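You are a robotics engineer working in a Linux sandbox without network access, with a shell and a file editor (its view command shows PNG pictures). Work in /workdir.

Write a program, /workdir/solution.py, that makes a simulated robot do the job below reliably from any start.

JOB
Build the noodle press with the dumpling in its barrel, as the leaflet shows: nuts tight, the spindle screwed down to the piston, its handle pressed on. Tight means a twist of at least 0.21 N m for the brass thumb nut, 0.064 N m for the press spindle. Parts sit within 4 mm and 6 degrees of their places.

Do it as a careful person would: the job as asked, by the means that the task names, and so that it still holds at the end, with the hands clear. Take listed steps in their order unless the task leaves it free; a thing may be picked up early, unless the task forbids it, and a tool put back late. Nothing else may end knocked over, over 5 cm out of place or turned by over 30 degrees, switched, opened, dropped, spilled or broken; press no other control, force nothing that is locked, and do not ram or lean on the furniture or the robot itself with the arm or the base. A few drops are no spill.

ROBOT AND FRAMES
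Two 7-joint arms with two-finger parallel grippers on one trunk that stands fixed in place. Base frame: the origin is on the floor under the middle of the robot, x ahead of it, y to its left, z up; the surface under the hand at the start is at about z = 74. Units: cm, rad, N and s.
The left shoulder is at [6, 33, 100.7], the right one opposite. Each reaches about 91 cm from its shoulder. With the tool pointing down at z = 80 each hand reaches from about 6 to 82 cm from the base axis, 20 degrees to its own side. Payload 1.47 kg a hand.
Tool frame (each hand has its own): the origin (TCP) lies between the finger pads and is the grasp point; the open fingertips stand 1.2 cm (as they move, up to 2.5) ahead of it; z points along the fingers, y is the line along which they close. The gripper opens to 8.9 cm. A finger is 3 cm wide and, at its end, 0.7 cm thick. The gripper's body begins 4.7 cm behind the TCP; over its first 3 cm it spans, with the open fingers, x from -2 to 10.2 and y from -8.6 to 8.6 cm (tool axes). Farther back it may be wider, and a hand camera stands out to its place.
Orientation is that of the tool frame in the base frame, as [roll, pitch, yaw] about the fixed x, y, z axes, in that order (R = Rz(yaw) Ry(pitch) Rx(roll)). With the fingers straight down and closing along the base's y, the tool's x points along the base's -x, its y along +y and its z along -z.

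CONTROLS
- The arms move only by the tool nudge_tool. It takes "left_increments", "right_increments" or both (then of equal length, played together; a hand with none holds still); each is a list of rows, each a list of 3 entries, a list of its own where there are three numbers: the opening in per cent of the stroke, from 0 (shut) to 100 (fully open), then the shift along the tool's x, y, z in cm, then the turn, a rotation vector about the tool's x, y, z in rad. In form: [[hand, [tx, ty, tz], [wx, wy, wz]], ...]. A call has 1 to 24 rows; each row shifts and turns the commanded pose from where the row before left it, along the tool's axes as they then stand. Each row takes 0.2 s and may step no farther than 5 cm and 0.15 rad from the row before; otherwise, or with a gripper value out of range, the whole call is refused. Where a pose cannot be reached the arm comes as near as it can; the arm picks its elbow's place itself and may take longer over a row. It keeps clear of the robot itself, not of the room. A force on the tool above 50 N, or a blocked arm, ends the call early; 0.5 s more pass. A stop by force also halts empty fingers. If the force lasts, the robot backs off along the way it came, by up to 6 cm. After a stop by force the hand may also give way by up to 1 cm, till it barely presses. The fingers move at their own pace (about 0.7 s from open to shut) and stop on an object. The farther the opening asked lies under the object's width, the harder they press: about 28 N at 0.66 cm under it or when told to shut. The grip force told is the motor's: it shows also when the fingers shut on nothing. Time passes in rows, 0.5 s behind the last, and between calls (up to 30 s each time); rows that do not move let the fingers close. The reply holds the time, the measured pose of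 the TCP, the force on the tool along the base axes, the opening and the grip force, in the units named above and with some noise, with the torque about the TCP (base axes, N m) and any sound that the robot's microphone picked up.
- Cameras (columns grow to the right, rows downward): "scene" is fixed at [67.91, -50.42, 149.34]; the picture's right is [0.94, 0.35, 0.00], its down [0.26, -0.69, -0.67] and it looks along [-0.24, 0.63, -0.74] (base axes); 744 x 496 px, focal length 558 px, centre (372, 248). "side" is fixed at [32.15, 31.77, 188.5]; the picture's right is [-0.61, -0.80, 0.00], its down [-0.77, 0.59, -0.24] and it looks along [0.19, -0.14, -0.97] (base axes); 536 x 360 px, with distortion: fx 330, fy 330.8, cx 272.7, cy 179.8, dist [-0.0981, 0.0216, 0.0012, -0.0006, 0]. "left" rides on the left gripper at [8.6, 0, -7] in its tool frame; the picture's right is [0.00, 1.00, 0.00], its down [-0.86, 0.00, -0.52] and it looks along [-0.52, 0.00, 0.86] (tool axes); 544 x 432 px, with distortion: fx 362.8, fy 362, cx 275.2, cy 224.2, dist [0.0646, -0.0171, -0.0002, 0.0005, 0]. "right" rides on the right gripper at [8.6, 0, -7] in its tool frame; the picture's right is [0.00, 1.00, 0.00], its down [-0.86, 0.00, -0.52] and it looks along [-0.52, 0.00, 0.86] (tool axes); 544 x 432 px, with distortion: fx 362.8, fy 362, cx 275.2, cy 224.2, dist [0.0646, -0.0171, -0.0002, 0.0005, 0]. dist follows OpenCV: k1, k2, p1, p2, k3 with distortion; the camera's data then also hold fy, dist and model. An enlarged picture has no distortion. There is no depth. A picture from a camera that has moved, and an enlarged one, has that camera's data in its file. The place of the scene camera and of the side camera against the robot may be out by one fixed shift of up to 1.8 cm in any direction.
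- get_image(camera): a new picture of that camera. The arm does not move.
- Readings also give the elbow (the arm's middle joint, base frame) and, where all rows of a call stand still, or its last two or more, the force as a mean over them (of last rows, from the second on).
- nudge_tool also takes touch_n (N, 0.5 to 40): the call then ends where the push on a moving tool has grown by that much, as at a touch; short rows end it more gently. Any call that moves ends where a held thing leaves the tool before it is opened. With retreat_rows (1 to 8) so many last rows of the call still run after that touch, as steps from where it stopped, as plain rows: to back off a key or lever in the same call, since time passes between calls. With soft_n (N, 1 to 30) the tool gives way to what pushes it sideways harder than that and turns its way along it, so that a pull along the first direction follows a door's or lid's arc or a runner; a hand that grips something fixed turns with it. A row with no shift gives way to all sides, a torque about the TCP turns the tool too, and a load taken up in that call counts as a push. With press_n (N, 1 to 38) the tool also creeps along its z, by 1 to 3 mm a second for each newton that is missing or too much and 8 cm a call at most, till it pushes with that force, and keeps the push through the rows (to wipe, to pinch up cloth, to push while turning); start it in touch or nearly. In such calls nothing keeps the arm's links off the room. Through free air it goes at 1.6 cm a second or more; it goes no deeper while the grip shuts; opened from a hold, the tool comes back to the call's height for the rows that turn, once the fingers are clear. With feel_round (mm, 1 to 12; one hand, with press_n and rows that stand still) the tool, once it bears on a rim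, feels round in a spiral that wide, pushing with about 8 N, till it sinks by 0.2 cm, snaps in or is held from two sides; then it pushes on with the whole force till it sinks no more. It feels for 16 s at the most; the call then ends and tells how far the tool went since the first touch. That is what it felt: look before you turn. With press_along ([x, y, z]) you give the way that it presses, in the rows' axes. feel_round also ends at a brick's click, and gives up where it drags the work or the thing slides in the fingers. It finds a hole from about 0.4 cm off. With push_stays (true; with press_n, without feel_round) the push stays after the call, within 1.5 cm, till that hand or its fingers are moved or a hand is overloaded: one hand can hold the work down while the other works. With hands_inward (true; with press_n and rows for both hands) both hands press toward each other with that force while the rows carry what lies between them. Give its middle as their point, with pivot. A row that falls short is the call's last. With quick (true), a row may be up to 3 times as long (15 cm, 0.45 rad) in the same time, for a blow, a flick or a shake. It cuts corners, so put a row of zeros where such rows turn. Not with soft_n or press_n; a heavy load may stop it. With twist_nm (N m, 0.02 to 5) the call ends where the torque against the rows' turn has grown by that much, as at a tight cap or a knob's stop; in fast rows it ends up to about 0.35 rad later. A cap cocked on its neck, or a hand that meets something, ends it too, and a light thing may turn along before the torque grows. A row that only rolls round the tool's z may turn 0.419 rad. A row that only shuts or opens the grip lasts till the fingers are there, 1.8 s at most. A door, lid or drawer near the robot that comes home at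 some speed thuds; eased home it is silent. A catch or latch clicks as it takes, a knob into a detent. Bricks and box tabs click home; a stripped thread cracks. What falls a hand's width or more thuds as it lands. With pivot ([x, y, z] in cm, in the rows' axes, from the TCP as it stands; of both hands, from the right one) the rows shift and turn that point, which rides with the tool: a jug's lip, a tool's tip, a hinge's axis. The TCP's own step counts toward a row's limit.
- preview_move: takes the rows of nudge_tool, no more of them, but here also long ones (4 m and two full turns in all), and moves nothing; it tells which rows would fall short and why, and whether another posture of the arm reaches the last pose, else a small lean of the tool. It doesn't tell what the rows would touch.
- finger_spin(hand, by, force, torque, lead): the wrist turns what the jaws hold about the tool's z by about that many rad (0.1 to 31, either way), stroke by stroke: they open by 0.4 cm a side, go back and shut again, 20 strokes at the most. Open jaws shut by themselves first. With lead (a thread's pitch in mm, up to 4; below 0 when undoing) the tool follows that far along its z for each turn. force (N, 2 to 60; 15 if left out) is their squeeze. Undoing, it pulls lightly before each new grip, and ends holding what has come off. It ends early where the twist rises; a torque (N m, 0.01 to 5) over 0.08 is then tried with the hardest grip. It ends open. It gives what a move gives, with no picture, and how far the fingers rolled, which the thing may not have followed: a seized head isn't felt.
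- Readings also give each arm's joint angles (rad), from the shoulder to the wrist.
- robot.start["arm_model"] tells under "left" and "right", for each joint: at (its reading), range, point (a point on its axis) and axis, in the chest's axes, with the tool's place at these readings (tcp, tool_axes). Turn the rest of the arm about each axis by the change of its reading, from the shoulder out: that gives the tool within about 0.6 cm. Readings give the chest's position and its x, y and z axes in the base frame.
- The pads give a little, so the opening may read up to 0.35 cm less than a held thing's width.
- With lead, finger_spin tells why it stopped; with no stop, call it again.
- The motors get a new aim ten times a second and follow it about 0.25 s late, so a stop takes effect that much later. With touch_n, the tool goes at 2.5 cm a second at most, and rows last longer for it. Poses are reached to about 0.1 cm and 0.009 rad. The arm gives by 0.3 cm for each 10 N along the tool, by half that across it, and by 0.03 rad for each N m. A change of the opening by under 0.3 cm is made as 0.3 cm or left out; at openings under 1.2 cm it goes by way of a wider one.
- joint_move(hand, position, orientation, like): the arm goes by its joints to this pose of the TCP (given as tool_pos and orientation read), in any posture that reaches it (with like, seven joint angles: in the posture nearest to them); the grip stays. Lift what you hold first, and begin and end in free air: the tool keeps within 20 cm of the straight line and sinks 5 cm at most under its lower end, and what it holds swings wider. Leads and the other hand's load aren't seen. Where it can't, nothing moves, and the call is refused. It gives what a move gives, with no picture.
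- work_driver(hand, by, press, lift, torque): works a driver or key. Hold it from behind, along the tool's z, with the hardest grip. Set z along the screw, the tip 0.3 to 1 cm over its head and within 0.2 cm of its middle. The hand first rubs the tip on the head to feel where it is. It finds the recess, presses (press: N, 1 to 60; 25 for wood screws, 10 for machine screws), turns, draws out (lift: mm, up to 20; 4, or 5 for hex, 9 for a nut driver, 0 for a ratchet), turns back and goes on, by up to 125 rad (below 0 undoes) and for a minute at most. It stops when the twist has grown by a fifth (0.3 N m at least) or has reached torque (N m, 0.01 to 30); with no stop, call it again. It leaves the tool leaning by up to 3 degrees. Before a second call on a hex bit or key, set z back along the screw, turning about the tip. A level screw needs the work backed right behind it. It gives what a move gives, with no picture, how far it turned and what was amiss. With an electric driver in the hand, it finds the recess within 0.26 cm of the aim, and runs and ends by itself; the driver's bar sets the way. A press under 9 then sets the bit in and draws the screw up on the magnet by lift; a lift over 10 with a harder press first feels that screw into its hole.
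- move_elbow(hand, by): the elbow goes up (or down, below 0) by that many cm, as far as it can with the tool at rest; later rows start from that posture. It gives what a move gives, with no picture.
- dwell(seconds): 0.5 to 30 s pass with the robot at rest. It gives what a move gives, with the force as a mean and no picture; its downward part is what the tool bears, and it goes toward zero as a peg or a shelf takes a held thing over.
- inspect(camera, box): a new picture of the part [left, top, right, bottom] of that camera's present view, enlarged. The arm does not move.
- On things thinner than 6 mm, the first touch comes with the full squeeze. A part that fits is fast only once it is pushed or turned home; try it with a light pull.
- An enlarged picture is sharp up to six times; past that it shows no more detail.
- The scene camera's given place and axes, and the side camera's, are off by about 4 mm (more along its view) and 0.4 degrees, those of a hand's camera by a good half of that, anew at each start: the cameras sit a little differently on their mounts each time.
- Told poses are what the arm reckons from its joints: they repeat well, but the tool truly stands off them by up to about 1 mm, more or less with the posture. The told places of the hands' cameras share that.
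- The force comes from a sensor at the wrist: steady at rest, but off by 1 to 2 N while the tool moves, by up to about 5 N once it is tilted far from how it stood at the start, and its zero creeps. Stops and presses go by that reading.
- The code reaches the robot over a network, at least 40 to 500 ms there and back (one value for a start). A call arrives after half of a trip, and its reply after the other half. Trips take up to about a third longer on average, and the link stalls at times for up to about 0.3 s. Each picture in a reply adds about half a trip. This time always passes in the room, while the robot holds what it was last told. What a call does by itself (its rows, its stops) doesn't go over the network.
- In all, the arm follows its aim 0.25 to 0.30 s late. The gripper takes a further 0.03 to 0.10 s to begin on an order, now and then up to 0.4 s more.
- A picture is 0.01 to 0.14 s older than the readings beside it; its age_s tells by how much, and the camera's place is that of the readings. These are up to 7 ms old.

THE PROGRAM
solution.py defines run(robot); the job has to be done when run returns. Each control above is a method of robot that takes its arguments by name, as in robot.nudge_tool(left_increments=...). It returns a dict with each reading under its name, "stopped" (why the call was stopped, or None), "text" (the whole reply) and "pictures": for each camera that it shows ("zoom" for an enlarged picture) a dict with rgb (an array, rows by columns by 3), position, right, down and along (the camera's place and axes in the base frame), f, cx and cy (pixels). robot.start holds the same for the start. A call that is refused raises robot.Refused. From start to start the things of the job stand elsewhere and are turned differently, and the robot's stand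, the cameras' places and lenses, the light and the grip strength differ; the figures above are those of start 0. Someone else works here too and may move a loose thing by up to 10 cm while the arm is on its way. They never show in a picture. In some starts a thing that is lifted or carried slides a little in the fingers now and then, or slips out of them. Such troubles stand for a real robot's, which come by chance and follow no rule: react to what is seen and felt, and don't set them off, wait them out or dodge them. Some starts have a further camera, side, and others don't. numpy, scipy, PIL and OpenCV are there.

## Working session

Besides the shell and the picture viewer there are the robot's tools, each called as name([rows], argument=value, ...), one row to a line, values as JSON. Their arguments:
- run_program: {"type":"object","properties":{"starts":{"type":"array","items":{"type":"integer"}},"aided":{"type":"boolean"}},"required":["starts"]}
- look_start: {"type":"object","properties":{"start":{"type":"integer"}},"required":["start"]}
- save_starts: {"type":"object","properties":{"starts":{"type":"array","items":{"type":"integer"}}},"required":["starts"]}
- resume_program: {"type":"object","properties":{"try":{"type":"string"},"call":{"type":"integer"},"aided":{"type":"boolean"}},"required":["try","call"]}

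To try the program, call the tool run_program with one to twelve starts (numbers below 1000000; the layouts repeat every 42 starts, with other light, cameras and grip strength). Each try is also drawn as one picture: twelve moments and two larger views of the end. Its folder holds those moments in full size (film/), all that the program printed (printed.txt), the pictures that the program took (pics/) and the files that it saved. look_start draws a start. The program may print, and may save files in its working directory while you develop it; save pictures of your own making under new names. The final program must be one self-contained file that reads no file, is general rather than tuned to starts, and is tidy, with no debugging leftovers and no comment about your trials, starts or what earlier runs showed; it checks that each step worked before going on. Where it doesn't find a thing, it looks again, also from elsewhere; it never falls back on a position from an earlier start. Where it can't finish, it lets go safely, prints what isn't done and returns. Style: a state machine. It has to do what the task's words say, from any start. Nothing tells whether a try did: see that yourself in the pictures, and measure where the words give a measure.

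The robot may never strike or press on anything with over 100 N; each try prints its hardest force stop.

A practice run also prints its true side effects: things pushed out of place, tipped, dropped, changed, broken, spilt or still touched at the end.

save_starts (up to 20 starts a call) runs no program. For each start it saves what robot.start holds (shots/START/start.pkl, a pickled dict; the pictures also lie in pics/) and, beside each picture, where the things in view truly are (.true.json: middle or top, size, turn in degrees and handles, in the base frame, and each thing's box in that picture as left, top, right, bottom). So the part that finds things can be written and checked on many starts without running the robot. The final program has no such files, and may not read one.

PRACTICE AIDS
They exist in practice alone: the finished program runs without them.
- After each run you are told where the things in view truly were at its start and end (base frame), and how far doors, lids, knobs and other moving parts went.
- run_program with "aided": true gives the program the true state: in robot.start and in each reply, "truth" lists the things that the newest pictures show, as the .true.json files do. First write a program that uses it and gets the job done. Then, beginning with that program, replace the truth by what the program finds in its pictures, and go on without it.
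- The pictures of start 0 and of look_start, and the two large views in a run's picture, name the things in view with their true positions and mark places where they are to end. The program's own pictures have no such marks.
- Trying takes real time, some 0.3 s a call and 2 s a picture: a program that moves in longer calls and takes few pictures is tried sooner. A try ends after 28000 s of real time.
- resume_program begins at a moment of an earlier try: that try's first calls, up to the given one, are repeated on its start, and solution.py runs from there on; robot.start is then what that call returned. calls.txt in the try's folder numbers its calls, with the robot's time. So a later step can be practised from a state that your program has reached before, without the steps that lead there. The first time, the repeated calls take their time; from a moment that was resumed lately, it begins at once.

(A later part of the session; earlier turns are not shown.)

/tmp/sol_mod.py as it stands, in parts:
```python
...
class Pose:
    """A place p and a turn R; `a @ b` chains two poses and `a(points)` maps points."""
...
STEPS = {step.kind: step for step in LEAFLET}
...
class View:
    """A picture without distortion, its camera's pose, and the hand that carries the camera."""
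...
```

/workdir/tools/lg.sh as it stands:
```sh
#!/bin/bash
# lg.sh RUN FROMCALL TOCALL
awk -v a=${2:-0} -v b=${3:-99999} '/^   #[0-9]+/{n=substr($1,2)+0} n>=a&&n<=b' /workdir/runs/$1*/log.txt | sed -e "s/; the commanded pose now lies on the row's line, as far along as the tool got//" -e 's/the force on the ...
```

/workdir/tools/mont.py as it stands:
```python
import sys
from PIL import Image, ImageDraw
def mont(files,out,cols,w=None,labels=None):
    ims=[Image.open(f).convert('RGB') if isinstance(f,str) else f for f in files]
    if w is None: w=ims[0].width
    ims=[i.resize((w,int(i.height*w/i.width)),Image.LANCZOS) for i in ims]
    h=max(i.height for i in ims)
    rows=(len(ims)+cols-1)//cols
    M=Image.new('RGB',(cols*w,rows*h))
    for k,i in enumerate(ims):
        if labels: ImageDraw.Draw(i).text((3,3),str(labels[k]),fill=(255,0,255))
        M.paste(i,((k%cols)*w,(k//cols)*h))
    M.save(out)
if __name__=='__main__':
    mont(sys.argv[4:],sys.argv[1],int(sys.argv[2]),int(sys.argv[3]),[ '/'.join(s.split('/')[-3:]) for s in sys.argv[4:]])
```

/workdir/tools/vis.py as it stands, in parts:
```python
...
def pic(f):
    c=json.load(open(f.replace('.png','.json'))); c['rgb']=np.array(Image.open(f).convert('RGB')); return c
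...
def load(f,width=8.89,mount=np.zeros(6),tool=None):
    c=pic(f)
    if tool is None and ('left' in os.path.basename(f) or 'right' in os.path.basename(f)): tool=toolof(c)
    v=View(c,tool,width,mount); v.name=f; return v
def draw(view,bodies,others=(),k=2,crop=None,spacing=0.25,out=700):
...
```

View /workdir/runs/029_start13/film.png

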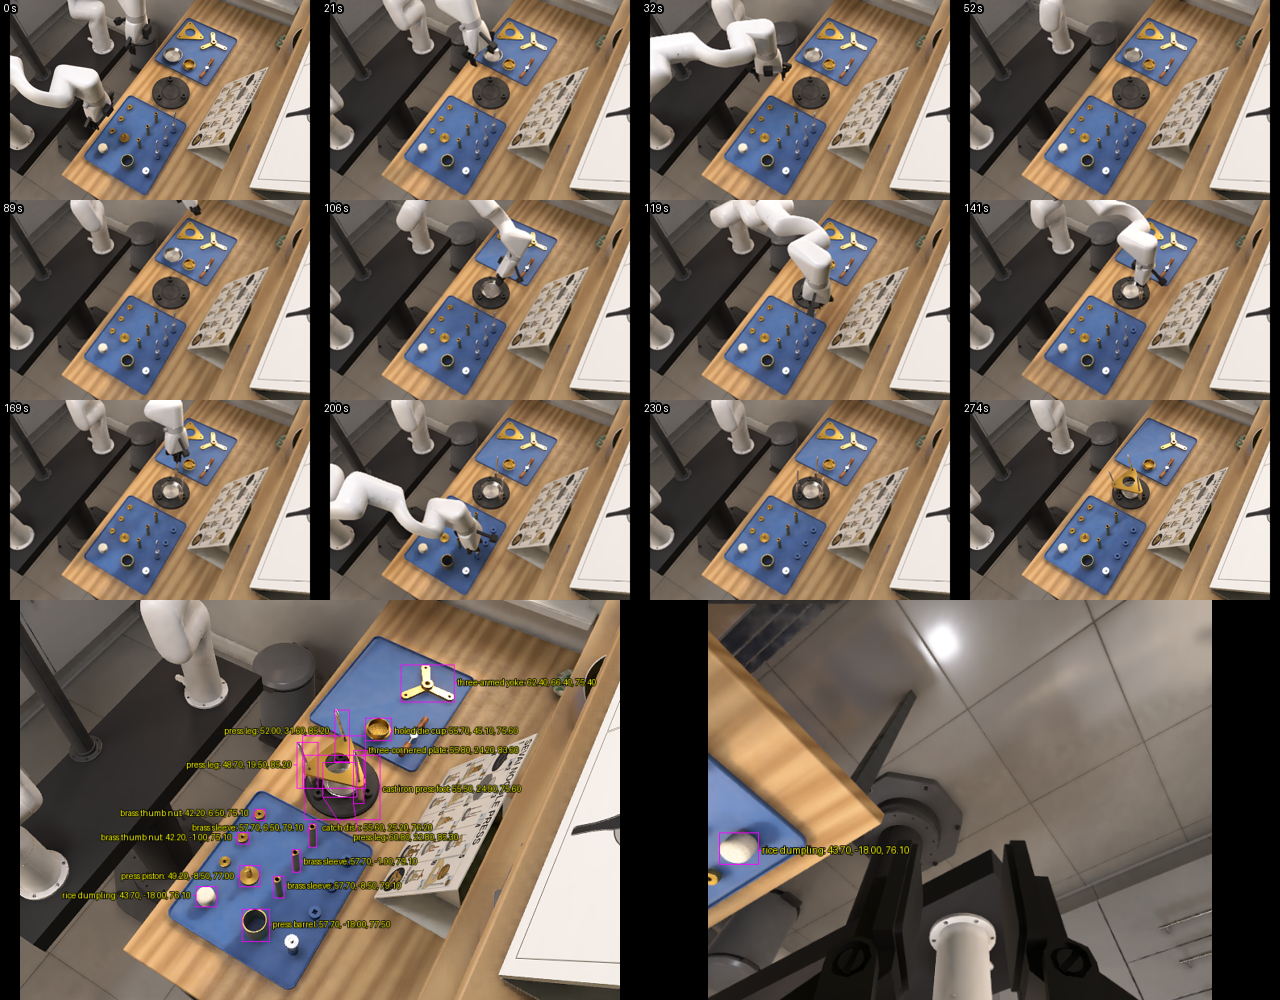

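```bash
cd /workdir; tools/lg.sh 029_start13 45 130 | cut -c1-190 | sed -e 's/ q\[.*\]//' | grep -vE "^(CHOOSE|GRASP|RELEASE)" | grep -vE "nudge [0-9]+ p" 
```

```text
 TRUE catch dish [55.6, 25.2, 76.2] -97.0 0 [75.4, 77.1]
 fit foot+ d[0. 0.01 -0.] r[0. 0. -0.12] -> [55.48 24.89 74.] top [55.48 24.89 77.2] yaw -19.5 like 0.58
 fit dish d[0.1 0.26 0.06] r[-0.13 0.28 -0.] -> [55.58 25.14 75.46] top [55.59 25.15 77.16] yaw -19.5 like 0.91
 verdict (0.9053877297573939, array([0.1 , 0.26, 0.06]), 0.0053174364901361825)
REACH leg call 45 t 114 left lean 0 facing 285->15 
 TRUE press leg [67.2, 6.5, 84.4] -90.0 0 [74.5, 94.4]
 fit leg d[0.04 -0.14 0.] r[0. 0. 0.] -> [67.22 6.43 74.5] top [67.22 6.43 94.4] yaw 0.0 like 0.58
 TRUE press leg [67.2, 6.5, 84.4] -90.0 0 [74.5, 94.4]
 fit leg d[0.03 -0.03 0.] r[0. 0. 0.] -> [67.25 6.4 74.5] top [67.25 6.4 94.4] yaw 0.0 like 0.58
 #51 [126.6] L nudge 19 {touch_n: 7} p[67.25 6.41 90.71] f[0.2 -0.1 -0.3] t[0.01 0.02 -0.01] w2.99 g0.1 
ALIGN leg call 53 t 130 
 TRUE press leg [62.2, 22.5, 90.6] -20.0 0 [80.6, 100.5]
 fit foot+ d[-0.01 0.04 -0.] r[0. 0. 0.26] -> [55.47 24.92 74.] top [55.47 24.92 77.2] yaw -19.2 like 0.59
 fit leg d[-0.05 -0.12 0.01] r[-0.12 -0. -0.] -> [62.24 22.36 80.64] top [62.2 22.49 100.54] yaw 70.7 like 0.54
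 TRUE press leg [62.3, 22.6, 88.1] -20.0 0 [78.1, 98.0]
 fit foot+ d[0. -0.03 -0.] r[0. 0. 0.1] -> [55.47 24.89 74.] top [55.47 24.89 77.2] yaw -19.1 like 0.58
 fit leg d[0.05 -0. 0.01] r[0.01 -0.26 -0.] -> [62.29 22.52 78.13] top [62.29 22.5 98.03] yaw 70.5 like 0.6
SEAT leg call 57 t 136 
 #59 [141.3] L nudge 17 {touch_n: 5} p[62.4 22.58 92.27] f[-0.1 -0.2 -1.5] t[0.02 -0.02 -0.01] w0.75 g28.2 
 #60 [145.1] L nudge 15 {touch_n: 14} p[62.53 22.56 91.65] f[-0.3 0.2 8.7] t[0.06 0.08 -0.01] w0.75 g28.3 
CHECK leg call 63 t 150 
 TRUE press leg [62.3, 22.7, 85.3] -20.0 0 [75.4, 95.3]
 fit foot+ d[0.01 0.03 -0.] r[0. 0. 0.9] -> [55.48 24.92 74.] top [55.48 24.92 77.2] yaw -18.2 like 0.66
 fit leg d[0.01 0.04 -0.03] r[0.19 0.26 -0.] -> [62.33 22.7 75.47] top [62.42 22.64 95.37] yaw -18.2 like 0.7
 verdict (0.7027097374328436, array([0.01, 0.04, -0.03]), 0.00556649768840555)
REACH leg call 64 t 150 left lean 15 facing 315->225 
 TRUE press leg [67.2, -1.0, 84.4] -90.0 0 [74.5, 94.4]
 fit leg d[0.01 -0.09 0.] r[0. 0. 0.] -> [67.19 -1.03 74.5] top [67.19 -1.03 94.4] yaw 0.0 like 0.63
 TRUE press leg [67.2, -1.0, 84.4] -90.0 0 [74.5, 94.4]
 fit leg d[0. -0.02 0.] r[0. 0. 0.] -> [67.19 -1.05 74.5] top [67.19 -1.05 94.4] yaw 0.0 like 0.61
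 #70 [160.7] L nudge 19 {touch_n: 7} p[67.04 -0.89 91.06] f[0. -0.2 -0.2] t[0.02 0. -0.01] w2.99 g0.0 
ALIGN leg call 72 t 164 
 TRUE press leg [53.9, 32.0, 90.5] -78.0 0 [80.6, 100.5]
 fit foot+ d[0.08 0.16 0.] r[0. 0. -1.25] -> [55.56 25.08 74.] top [55.56 25.08 77.2] yaw -19.5 like 0.66
 fit leg d[0.09 -0.09 0.02] r[-0.26 -0.33 -0.] -> [54.04 31.88 80.6] top [53.84 31.94 100.5] yaw 11.9 like 0.63
 TRUE press leg [54.3, 32.3, 88.1] -79.0 0 [78.1, 98.0]
 fit foot+ d[0. 0.02 0.] r[0. 0. 0.] -> [55.56 25.1 74.] top [55.56 25.1 77.2] yaw -19.5 like 0.65
 fit leg d[-0.03 0. 0.01] r[-0.03 -0.04 -0.] -> [54.34 32.19 78.15] top [54.25 32.2 98.05] yaw 10.4 like 0.59
SEAT leg call 76 t 169 
 #78 [174.6] L nudge 16 {touch_n: 5} p[54.08 32.27 92.82] f[0.1 0.1 -1.7] t[-0.02 0.01 -0.02] w0.75 g28.1 
 #79 [178.8] L nudge 17 {touch_n: 14} p[54.37 32.2 91.93] f[-1.6 -0.5 11.1] t[-0.11 0.24 -0.01] w0.75 g27.8 
CHECK leg call 82 t 184 
 TRUE press leg [54.3, 32.2, 85.4] -80.0 0 [75.4, 95.3]
 fit foot+ d[-0. 0. -0.] r[0. 0. -0.12] -> [55.56 25.1 74.] top [55.56 25.1 77.2] yaw -19.6 like 0.69
 fit leg d[-0.02 -0.02 -0.02] r[0.11 0.43 0.] -> [54.24 32.16 75.48] top [54.39 32.12 95.38] yaw 100.4 like 0.69
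 verdict (0.6868928957069985, array([-0.02, -0.02, -0.02]), 0.0077863772953143)
REACH leg call 83 t 184 right lean 15 facing 15->195 
 TRUE press leg [67.2, -8.5, 84.4] -90.0 0 [74.5, 94.4]
 fit leg d[0.03 0.02 0.] r[0. 0. 0.] -> [67.21 -8.44 74.5] top [67.21 -8.44 94.4] yaw 0.0 like 0.61
 TRUE press leg [67.2, -8.5, 84.4] -90.0 0 [74.5, 94.4]
 fit leg d[0.02 0.02 0.] r[0. 0. 0.] -> [67.23 -8.42 74.5] top [67.23 -8.42 94.4] yaw 0.0 like 0.63
 #90 [199.6] R nudge 19 {touch_n: 7} p[67. -8.5 90.94] f[-0.3 0.5 -0.1] t[-0.06 -0.05 -0.02] w2.99 g0.0 
ALIGN leg call 92 t 203 
 TRUE press leg [50.1, 20.3, 90.5] -50.0 0 [80.5, 100.4]
 fit foot+ d[-0.01 0.13 0.] r[0. 0. -0.27] -> [55.55 25.23 74.] top [55.55 25.23 77.2] yaw -19.9 like 0.63
 fit leg d[0. 0. 0.] r[0.13 -0.14 -0.] -> [50.04 20.37 80.5] top [49.98 20.31 100.4] yaw 40.4 like 0.73
 TRUE press leg [50.1, 20.5, 88.1] -50.0 0 [78.1, 98.0]
 fit foot+ d[-0.02 -0. -0.] r[0. 0. -0.02] -> [55.53 25.23 74.] top [55.53 25.23 77.2] yaw -19.9 like 0.62
 fit leg d[-0.02 -0. -0.] r[0.08 -0.05 -0.] -> [49.98 20.52 78.13] top [50. 20.51 98.03] yaw 40.4 like 0.68
SEAT leg call 96 t 208 
 #98 [213.9] R nudge 16 {touch_n: 5} p[50.13 20.47 92.72] f[-0.2 0.6 -1.4] t[-0.08 -0.02 -0.02] w0.75 g27.7 
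 #99 [218.1] R nudge 17 {touch_n: 14} p[50.18 20.64 91.85] f[-0.8 -0.3 7.3] t[-0.06 0.01 -0.02] w0.75 g27.6 
CHECK leg call 102 t 223 
 TRUE press leg [50.2, 20.7, 85.3] -50.0 0 [75.4, 95.3]
 fit foot+ d[0.03 0.03 -0.] r[0. 0. -0.32] -> [55.57 25.26 74.] top [55.57 25.26 77.2] yaw -20.2 like 0.62
 fit leg d[0.1 0.13 0.04] r[-0.27 0.19 0.] -> [50.13 20.79 75.54] top [50.2 20.88 95.44] yaw -140.2 like 0.69
 verdict (0.6852456283205318, array([0.1 , 0.13, 0.04]), 0.0057834332029616025)
REACH plate call 103 t 223 left lean 0 facing 270->30 
 TRUE three-cornered plate [46.9, 67.0, 74.8] -92.0 0 [74.4, 75.2]
 fit plate d[-0.02 0. -0.] r[0. 0. -0.02] -> [45.03 66.97 74.4] top [45.03 66.97 75.2] yaw 117.7 like 0.95
 TRUE three-cornered plate [46.9, 67.0, 74.8] -92.0 0 [74.4, 75.2]
 fit plate d[0.03 0. -0.] r[0. 0. -0.01] -> [45.06 66.97 74.4] top [45.06 66.97 75.2] yaw 117.7 like 0.93
 #111 [237.9] L nudge 8 {touch_n: 7} p[46.97 63.57 77.07] f[-0.1 0.2 -0.1] t[-0.02 -0.03 0.] w3.54 g0.1 
ALIGN plate call 113 t 241 
 TRUE three-cornered plate [57.4, 24.6, 98.9] -110.0 3 [97.9, 100.0]
 fit foot+ d[0.02 -0.13 -0.] r[0. 0. 0.27] -> [55.58 25.13 74.] top [55.58 25.13 77.2] yaw -20.0 like 0.58
 fit plate d[0.12 -0.03 -0.06] r[0.1 -0.74 -0.01] -> [55.71 25.2 98.75] top [55.69 25.2 99.55] yaw 99.8 like 0.61
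 fit leg d[0. -0. -0.] r[0.01 0.05 -0.] -> [62.35 22.67 75.5] top [62.37 22.67 95.4] yaw -20.0 like 0.73
 fit leg d[0. -0. -0.] r[0. -0. -0.] -> [54.33 32.22 75.5] top [54.33 32.22 95.4] yaw 100.0 like None
 fit leg d[0. 0. 0.] r[0. 0. 0.] -> [50.07 20.5 75.5] top [50.07 20.5 95.4] yaw -140.0 like None
 TRUE three-cornered plate [57.3, 24.6, 96.5] -110.0 3 [95.5, 97.4]
 fit foot+ d[-0.01 -0.06 0.] r[0. 0. 0.36] -> [55.58 25.07 74.] top [55.58 25.07 77.2] yaw -19.6 like 0.65
 fit plate d[0.01 -0.01 -0.04] r[-0.08 0.34 0.] -> [55.57 25.14 96.2] top [55.58 25.14 97.] yaw 100.2 like 0.63
 fit leg d[-0. 0. 0.] r[-0.03 0.02 0.] -> [62.36 22.66 75.5] top [62.39 22.66 95.4] yaw -19.6 like 0.74
 fit leg d[-0. -0. -0.] r[0.02 -0.01 -0.] -> [54.28 32.15 75.5] top [54.27 32.15 95.4] yaw 100.4 like 0.34
 fit leg d[0. 0. 0.] r[0. 0. 0.] -> [50.09 20.41 75.5] top [50.09 20.41 95.4] yaw -139.6 like None
SEAT plate call 117 t 247 
 #119 [251.9] L nudge 16 {touch_n: 5} p[56.31 21.22 98.08] f[0.2 -0.2 -3.3] t[-0.13 0.03 -0.01] w2.48 g28.0 stopped in row 11 : TOUCH
 #120 [261.5] L nudge 5 {press_n: 10.0, feel_round: 4} p[55.46 21.12 90.06] f[-0.1 -0.3 -4.5] t[-0.12 -0.06 0.] w2.48 g27.6 the left tool went since the first touch: [-0.87
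 #121 [263.7] L nudge 7 {touch_n: 10} p[55.53 21.11 86.71] f[-0.3 -0.1 -2.3] t[-0.12 -0.22 0.01] w2.48 g27.6 
 #122 [267.1] L nudge 15 {touch_n: 8.0} p[55.51 21.13 86.01] f[-0.2 -0.3 -0.9] t[0.07 -0.2 0.01] w2.48 g27.5 stopped in row 13 : TOUCH
CHECK plate call 124 t 270 
 TRUE three-cornered plate [55.8, 24.2, 83.6] -106.0 0 [83.2, 84.0]
 fit foot+ d[-0.02 0.04 -0.] r[0. 0. -0.77] -> [55.56 25.11 74.] top [55.56 25.11 77.2] yaw -20.4 like 0.36
 fit plate d[-0.01 0.04 0.06] r[0.45 0.05 0.] -> [55.55 25.15 83.26] top [55.55 25.15 84.06] yaw -20.3 like 0.13
 verdict (0.12549863899396865, array([-0.01, 0.04, 0.06]), 0.007827259805188317)
FINISH cup call 125 t 270 
```

```bash
cd /workdir; cat >> tools/vis.py <<'EOF'
import io,zlib
class _L: pass
def unpick(b,link=None):
    class U(pickle.Unpickler):
        def persistent_load(s,i): return getattr(S,i[1]) if i[0]=='c' else link if i[0]=='l' else STEPS[i[1]]
    return U(io.BytesIO(zlib.decompress(b))).load()
def looks(run):
    d=glob.glob(f'/workdir/runs/{run}*')[0]; out={}
    for l in pickle.load(open(d+'/state.pkl','rb'))['looks']:
        l['file']=f"{d}/pics/{l['n']:03d}_{l['hand']}.png"; out[l['n']]=l
    return out
def getlook(l,mount=None):
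    link=_L(); job=unpick(l['job'],link); arm=[a for a in job.arms if a.hand==l['hand']][0]
    link.reply={l['hand']+'_tool_pos':l['p'],l['hand']+'_orientation':Rotation.from_matrix(l['R']).as_euler('xyz'),l['hand']+'_width':l['width']}
    v=View(pic(l['file']),Pose(l['p'],l['R']),l['width'],arm.mount if mount is None else mount); v.name=l['file']
    return job,arm,v
def bright(im,g=0.55): return Image.fromarray((255*(np.array(im)/255.)**g).astype(np.uint8))
def sheet(ims,cols,out):
    w=max(i.width for i in ims); h=max(i.height for i in ims); rows=-(-len(ims)//cols); M=Image.new('RGB',(w*cols,h*rows))
    for k,i in enumerate(ims): M.paste(i,(k%cols*w,k//cols*h))
    M.save(out)
EOF
python3 - <<'EOF'
import sys; sys.path.insert(0,'/workdir/tools')
from vis import *
ims=[]
for run in ('029_start13','029_start25'):
    Ls=looks(run); print([(n,l['state'],l['hand']) for n,l in Ls.items()][:16])
    last=[l for l in Ls.values() if l['state']=='ALIGN'][0]; job,arm,v=getlook(last)
    for n,l in Ls.items():
        if (l['state']=='SURVEY' and l['hand']=='left' and n<10) or l is last:
            _,_,v=getlook(l,arm.mount); ims.append(bright(draw(v,job.scene.press,crop=1,out=600)))
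sheet(ims,2,'v/a.png')
EOF
tools/lg.sh 029_start25 27 70 | cut -c1-190 | sed -e 's/ q\[.*\]//' | grep -vE "^(CHOOSE|GRASP|RELEASE)" | grep -vE "nudge [0-9]+ p" | grep -vE "^ (nut|sleeve|leg|cup|barrel|yoke|piston|dumpling|spindle|handle|plate)"
```

```text
[(6, 'SURVEY', 'right'), (9, 'SURVEY', 'left'), (11, 'SURVEY', 'left'), (14, 'SURVEY', 'right'), (17, 'SURVEY', 'right'), (19, 'SURVEY', 'right'), (22, 'SURVEY', 'left'), (25, 'SURVEY', 'left'), (27, 'SURVEY', 'left'), (30, 'REACH', 'left'), (32, 'REACH', 'left'), (37, 'ALIGN', 'left'), (39, 'ALIGN', 'left'), (45, 'CHECK', 'left'), (48, 'REACH', 'left'), (50, 'REACH', 'left')]
mounts [[-0.119, 0.188, -0.037, 0.002, 0.002, -0.0], [0.001, -0.051, -0.172, 0.001, -0.001, 0.002]]
 dish [56.11 32.14 74.4] 0.0
 foot [66.03 10.03 74.] 30.8
REACH dish call 27 t 56 left lean 1 facing 345->315 
 TRUE catch dish [56.9, 37.9, 75.2] -87.0 0 [74.4, 76.1]
 fit dish d[-0.4 -0.07 0.] r[0. 0. 0.] -> [55.71 32.07 74.4] top [55.71 32.07 76.1] yaw 0.0 like 0.04
SEARCH dish call 30 t 84 
REACH dish call 36 t 96 left lean -1 facing 345->300 
 TRUE catch dish [56.9, 38.6, 75.2] -88.0 0 [74.4, 76.1]
 fit dish d[0.01 0.12 0.] r[0. 0. 0.] -> [56.82 38.79 74.4] top [56.82 38.79 76.1] yaw 0.0 like 0.9
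 TRUE catch dish [56.9, 38.6, 75.2] -88.0 0 [74.4, 76.1]
 fit dish d[0.01 -0.12 0.] r[0. 0. 0.] -> [56.82 38.67 74.4] top [56.82 38.67 76.1] yaw 0.0 like 0.87
 #42 [103.9] L nudge 8 {touch_n: 7} p[55.4 33.01 77.42] f[-0.2 -0.7 -1.2] t[0.2 -0.05 0.] w1.57 g0.0 
ALIGN dish call 44 t 106 
 TRUE catch dish [65.9, 9.8, 79.7] -100.0 6 [78.2, 81.3]
 fit foot d[0.06 0.09 -0.] r[0. 0. -0.06] -> [66.09 10.12 74.] top [66.09 10.12 77.2] yaw 30.8 like 0.36
 fit dish d[0.1 -0.07 -0.05] r[0.08 0.2 0.11] -> [66.16 9.98 79.3] top [66.17 9.97 81.] yaw -14.0 like 0.27
 TRUE catch dish [65.9, 9.9, 77.4] -100.0 6 [75.8, 78.9]
 fit foot d[-0.05 -0.04 -0.] r[0. 0. -0.39] -> [66.03 10.08 74.] top [66.03 10.08 77.2] yaw 30.4 like 0.31
 fit dish d[-0. -0.01 -0.01] r[0.18 0.34 0.23] -> [66.14 10.17 76.94] top [66.15 10.17 78.64] yaw -13.9 like 0.41
SEAT dish call 48 t 111 
 #50 [113.5] L nudge 13 {touch_n: 5} p[63.07 4.96 79.44] f[0. -0.7 -0.8] t[0.15 -0.04 0.03] w0.45 g25.8 stopped in row 6 : TOUCH
 #51 [130.7] L nudge 5 {press_n: 6, feel_round: 4} p[62.19 4.68 79.64] f[1.2 -2.4 4.1] t[0.15 -0.13 0.] w0.45 g25.8 the left tool went since the first touch: [-0.88, -0.27,
TROUBLE it does not go in
RECOVER dish call 51 t 131 
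ALIGN dish call 53 t 133 
 TRUE catch dish [65.8, 9.9, 80.0] -101.0 6 [78.5, 81.5]
 fit foot d[0.05 0.04 -0.] r[0. 0. 0.36] -> [66.09 10.12 74.] top [66.09 10.12 77.2] yaw 30.7 like 0.38
 fit dish d[-0.04 0.03 -0.01] r[0.17 0.31 0.22] -> [66.02 10.13 79.55] top [66.02 10.12 81.25] yaw -14.3 like 0.27
 TRUE catch dish [65.9, 9.8, 77.3] -101.0 7 [75.7, 78.9]
 fit foot d[0.01 0.01 0.] r[0. 0. -0.41] -> [66.09 10.13 74.] top [66.09 10.13 77.2] yaw 30.3 like 0.3
 fit dish d[0. 0.01 0.01] r[0.04 0.05 0.03] -> [66.04 10.07 76.85] top [66.06 10.07 78.55] yaw -14.3 like 0.45
SEAT dish call 57 t 135 
 #59 [138.2] L nudge 12 {touch_n: 5} p[63.15 5.1 79.45] f[-0.1 -1.1 -0.8] t[0.17 -0.04 0.03] w0.45 g25.7 stopped in row 6 : TOUCH
 #60 [150.6] L nudge 5 {press_n: 6, feel_round: 4} p[63.44 5.58 79.24] f[-0.3 -1.6 0.] t[0.22 -0.06 0.01] w0.45 g26.1 the left tool went since the first touch: [0.3, 0.47, -
TROUBLE it does not go in
RECOVER dish call 60 t 151 
ALIGN dish call 61 t 152 
 TRUE catch dish [65.9, 9.9, 80.0] -101.0 6 [78.6, 81.4]
 fit foot d[0. -0.03 -0.] r[0. 0. 0.3] -> [66.09 10.1 74.] top [66.09 10.1 77.2] yaw 30.6 like 0.39
 fit dish d[-0.04 0.02 0.] r[0.05 0.1 0.07] -> [66.03 10.1 79.51] top [66.03 10.1 81.21] yaw -14.5 like 0.29
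 TRUE catch dish [66.0, 9.9, 77.5] -101.0 6 [76.0, 78.9]
 fit foot d[0.01 0.03 0.] r[0. 0. -0.03] -> [66.11 10.13 74.] top [66.11 10.13 77.2] yaw 30.6 like 0.33
 fit dish d[-0. 0.01 0.] r[0.04 0.06 0.04] -> [66.12 10.16 76.95] top [66.12 10.16 78.65] yaw -14.4 like 0.46
SEAT dish call 65 t 154 
 #67 [157.3] L nudge 13 {touch_n: 5} p[63.1 4.99 79.42] f[-0.1 -0.6 -0.8] t[0.14 -0.04 0.02] w0.45 g26.3 stopped in row 6 : TOUCH
 #68 [174.5] L nudge 5 {press_n: 6, feel_round: 4} p[62.03 5.4 79.43] f[-3.5 -2.2 4.4] t[0.29 0. 0.03] w0.45 g25.5 the left tool went since the first touch: [-1.06, 0.4, -0
TROUBLE it does not go inTraceback (most recent call last):
  File "<stdin>", line 9, in <module>
  File "/workdir/tools/vis.py", line 78, in getlook
    v=View(pic(l['file']),Pose(l['p'],l['R']),l['width'],arm.mount if mount is None else mount); v.name=l['file']
           ~~~^^^^^^^^^^^
  File "/workdir/tools/vis.py", line 14, in pic
    c=json.load(open(f.replace('.png','.json'))); c['rgb']=np.array(Image.open(f).convert('RGB')); return c
                ~~~~^^^^^^^^^^^^^^^^^^^^^^^^^^^
FileNotFoundError: [Errno 2] No such file or directory: '/workdir/runs/029_start13/pics/009_left.json'
```

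View /workdir/v/a.png

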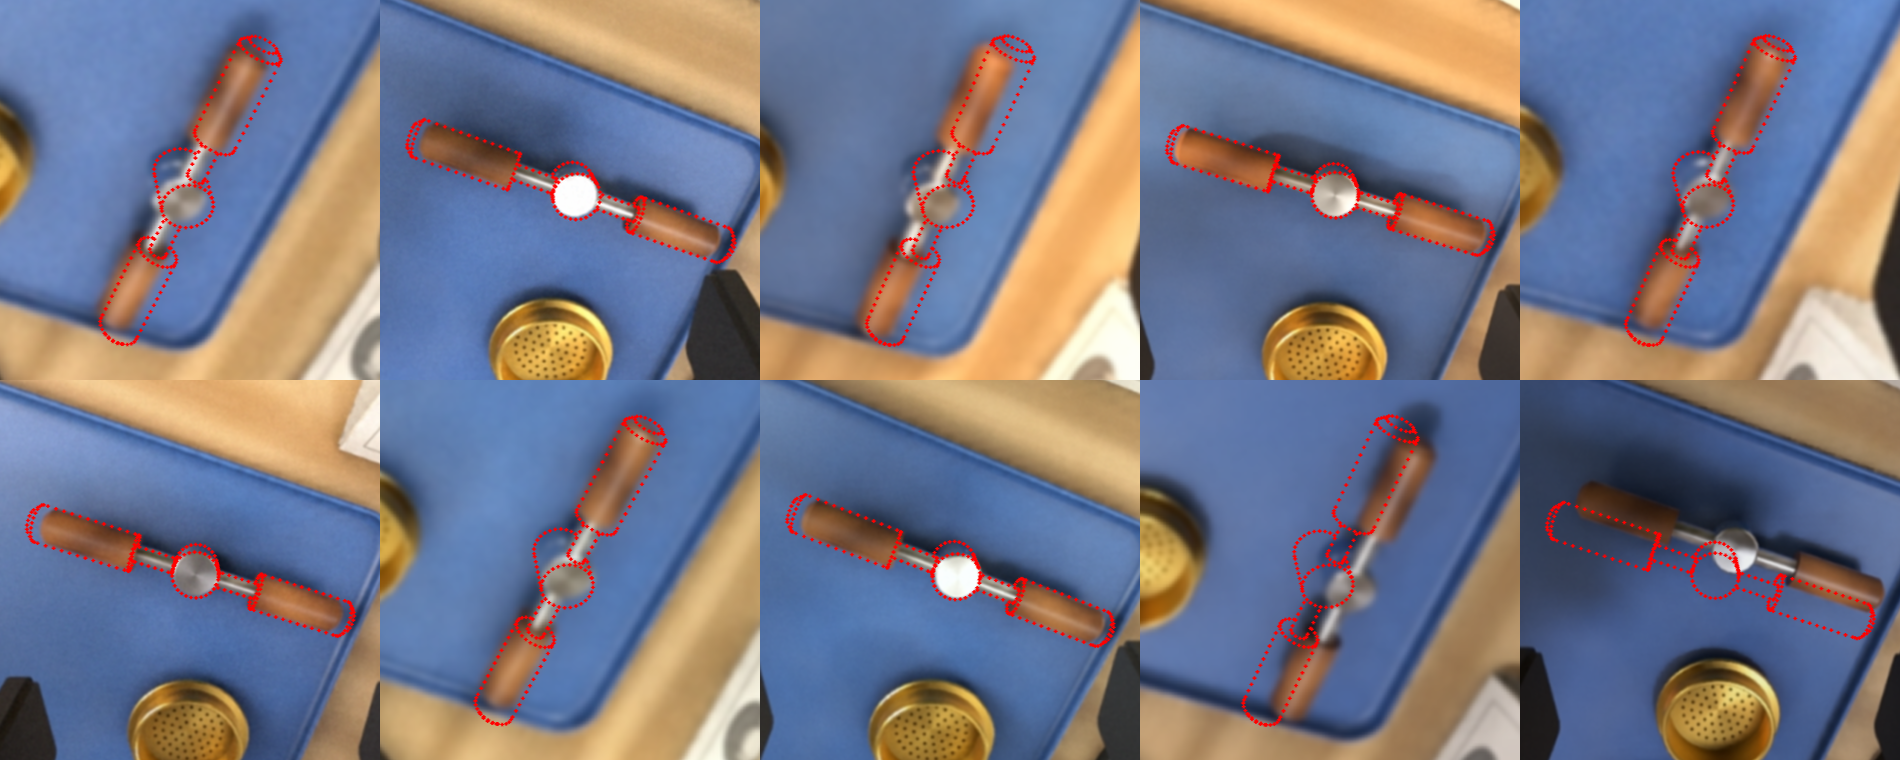

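```bash
cd /workdir; ls; ls src tools dev; wc -l src/*.py dev/*.py; ls runs | tail -12; ls runs/029_start13/pics | head -40; head -30 runs/029_start13/calls.txt
```

```text
dev
pics
runs
shots
solution.py
src
start0
tools
v
dev:
base0.py
base1.py
t1.py
t10.py
t11.py
t12.py
t13.py
t14.py
t15.py
t16.py
t2.py
t3.py
t4.py
t5.py
t6.py
t7.py
t8.py
t9.py
z_debug.py

src:
a_geometry.py
b_parts.py
c_vision.py
d_arm.py
e_plan.py
f_job.py

tools:
build.py
cam.py
dry.py
kin.py
lay.py
lg.sh
log.sh
mont.py
plan42.py
rings.py
vis.py
  195 src/a_geometry.py
  117 src/b_parts.py
  324 src/c_vision.py
  164 src/d_arm.py
  213 src/e_plan.py
  438 src/f_job.py
   42 dev/base0.py
   98 dev/base1.py
   20 dev/t1.py
   28 dev/t10.py
    7 dev/t11.py
   25 dev/t12.py
   21 dev/t13.py
   19 dev/t14.py
   11 dev/t15.py
   21 dev/t16.py
   43 dev/t2.py
   14 dev/t3.py
   32 dev/t4.py
   17 dev/t5.py
   12 dev/t6.py
   22 dev/t7.py
   12 dev/t8.py
   28 dev/t9.py
   90 dev/z_debug.py
 2013 total
027_start14
027_start25
027_start3
027_start31
028_start0
028_start13
028_start25
028_start7
029_start0
029_start13
029_start25
029_start7
000_left.json
000_left.png
000_right.json
000_right.png
000_scene.json
000_scene.png
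000_side.json
000_side.png
008_right.json
008_right.png
012_left.json
012_left.png
014_left.json
014_left.png
019_right.json
019_right.png
023_right.json
023_right.png
026_right.json
026_right.png
030_left.json
030_left.png
034_left.json
034_left.png
037_left.json
037_left.png
041_left.json
041_left.png
043_left.json
043_left.png
050_left.json
050_left.png
052_left.json
052_left.png
060_left.json
060_left.png
064_left.json
064_left.png
066_left.json
066_left.png
1 1.3 s nudge_tool
2 5.2 s joint_move
3 6.2 s nudge_tool
4 10.0 s joint_move
5 13.5 s nudge_tool
6 13.7 s get_image
7 17.3 s nudge_tool
8 20.7 s nudge_tool
9 20.9 s get_image
10 24.3 s nudge_tool
11 24.6 s get_image
12 27.3 s nudge_tool
13 32.5 s nudge_tool
14 32.7 s get_image
15 38.4 s nudge_tool
16 39.6 s nudge_tool
17 39.8 s get_image
18 44.3 s nudge_tool
19 44.5 s get_image
20 48.4 s nudge_tool
21 51.8 s nudge_tool
22 52.0 s get_image
23 57.8 s nudge_tool
24 59.0 s nudge_tool
25 59.3 s get_image
26 63.8 s nudge_tool
27 64.0 s get_image
28 89.3 s nudge_tool
29 92.7 s nudge_tool
30 92.9 s get_image
```

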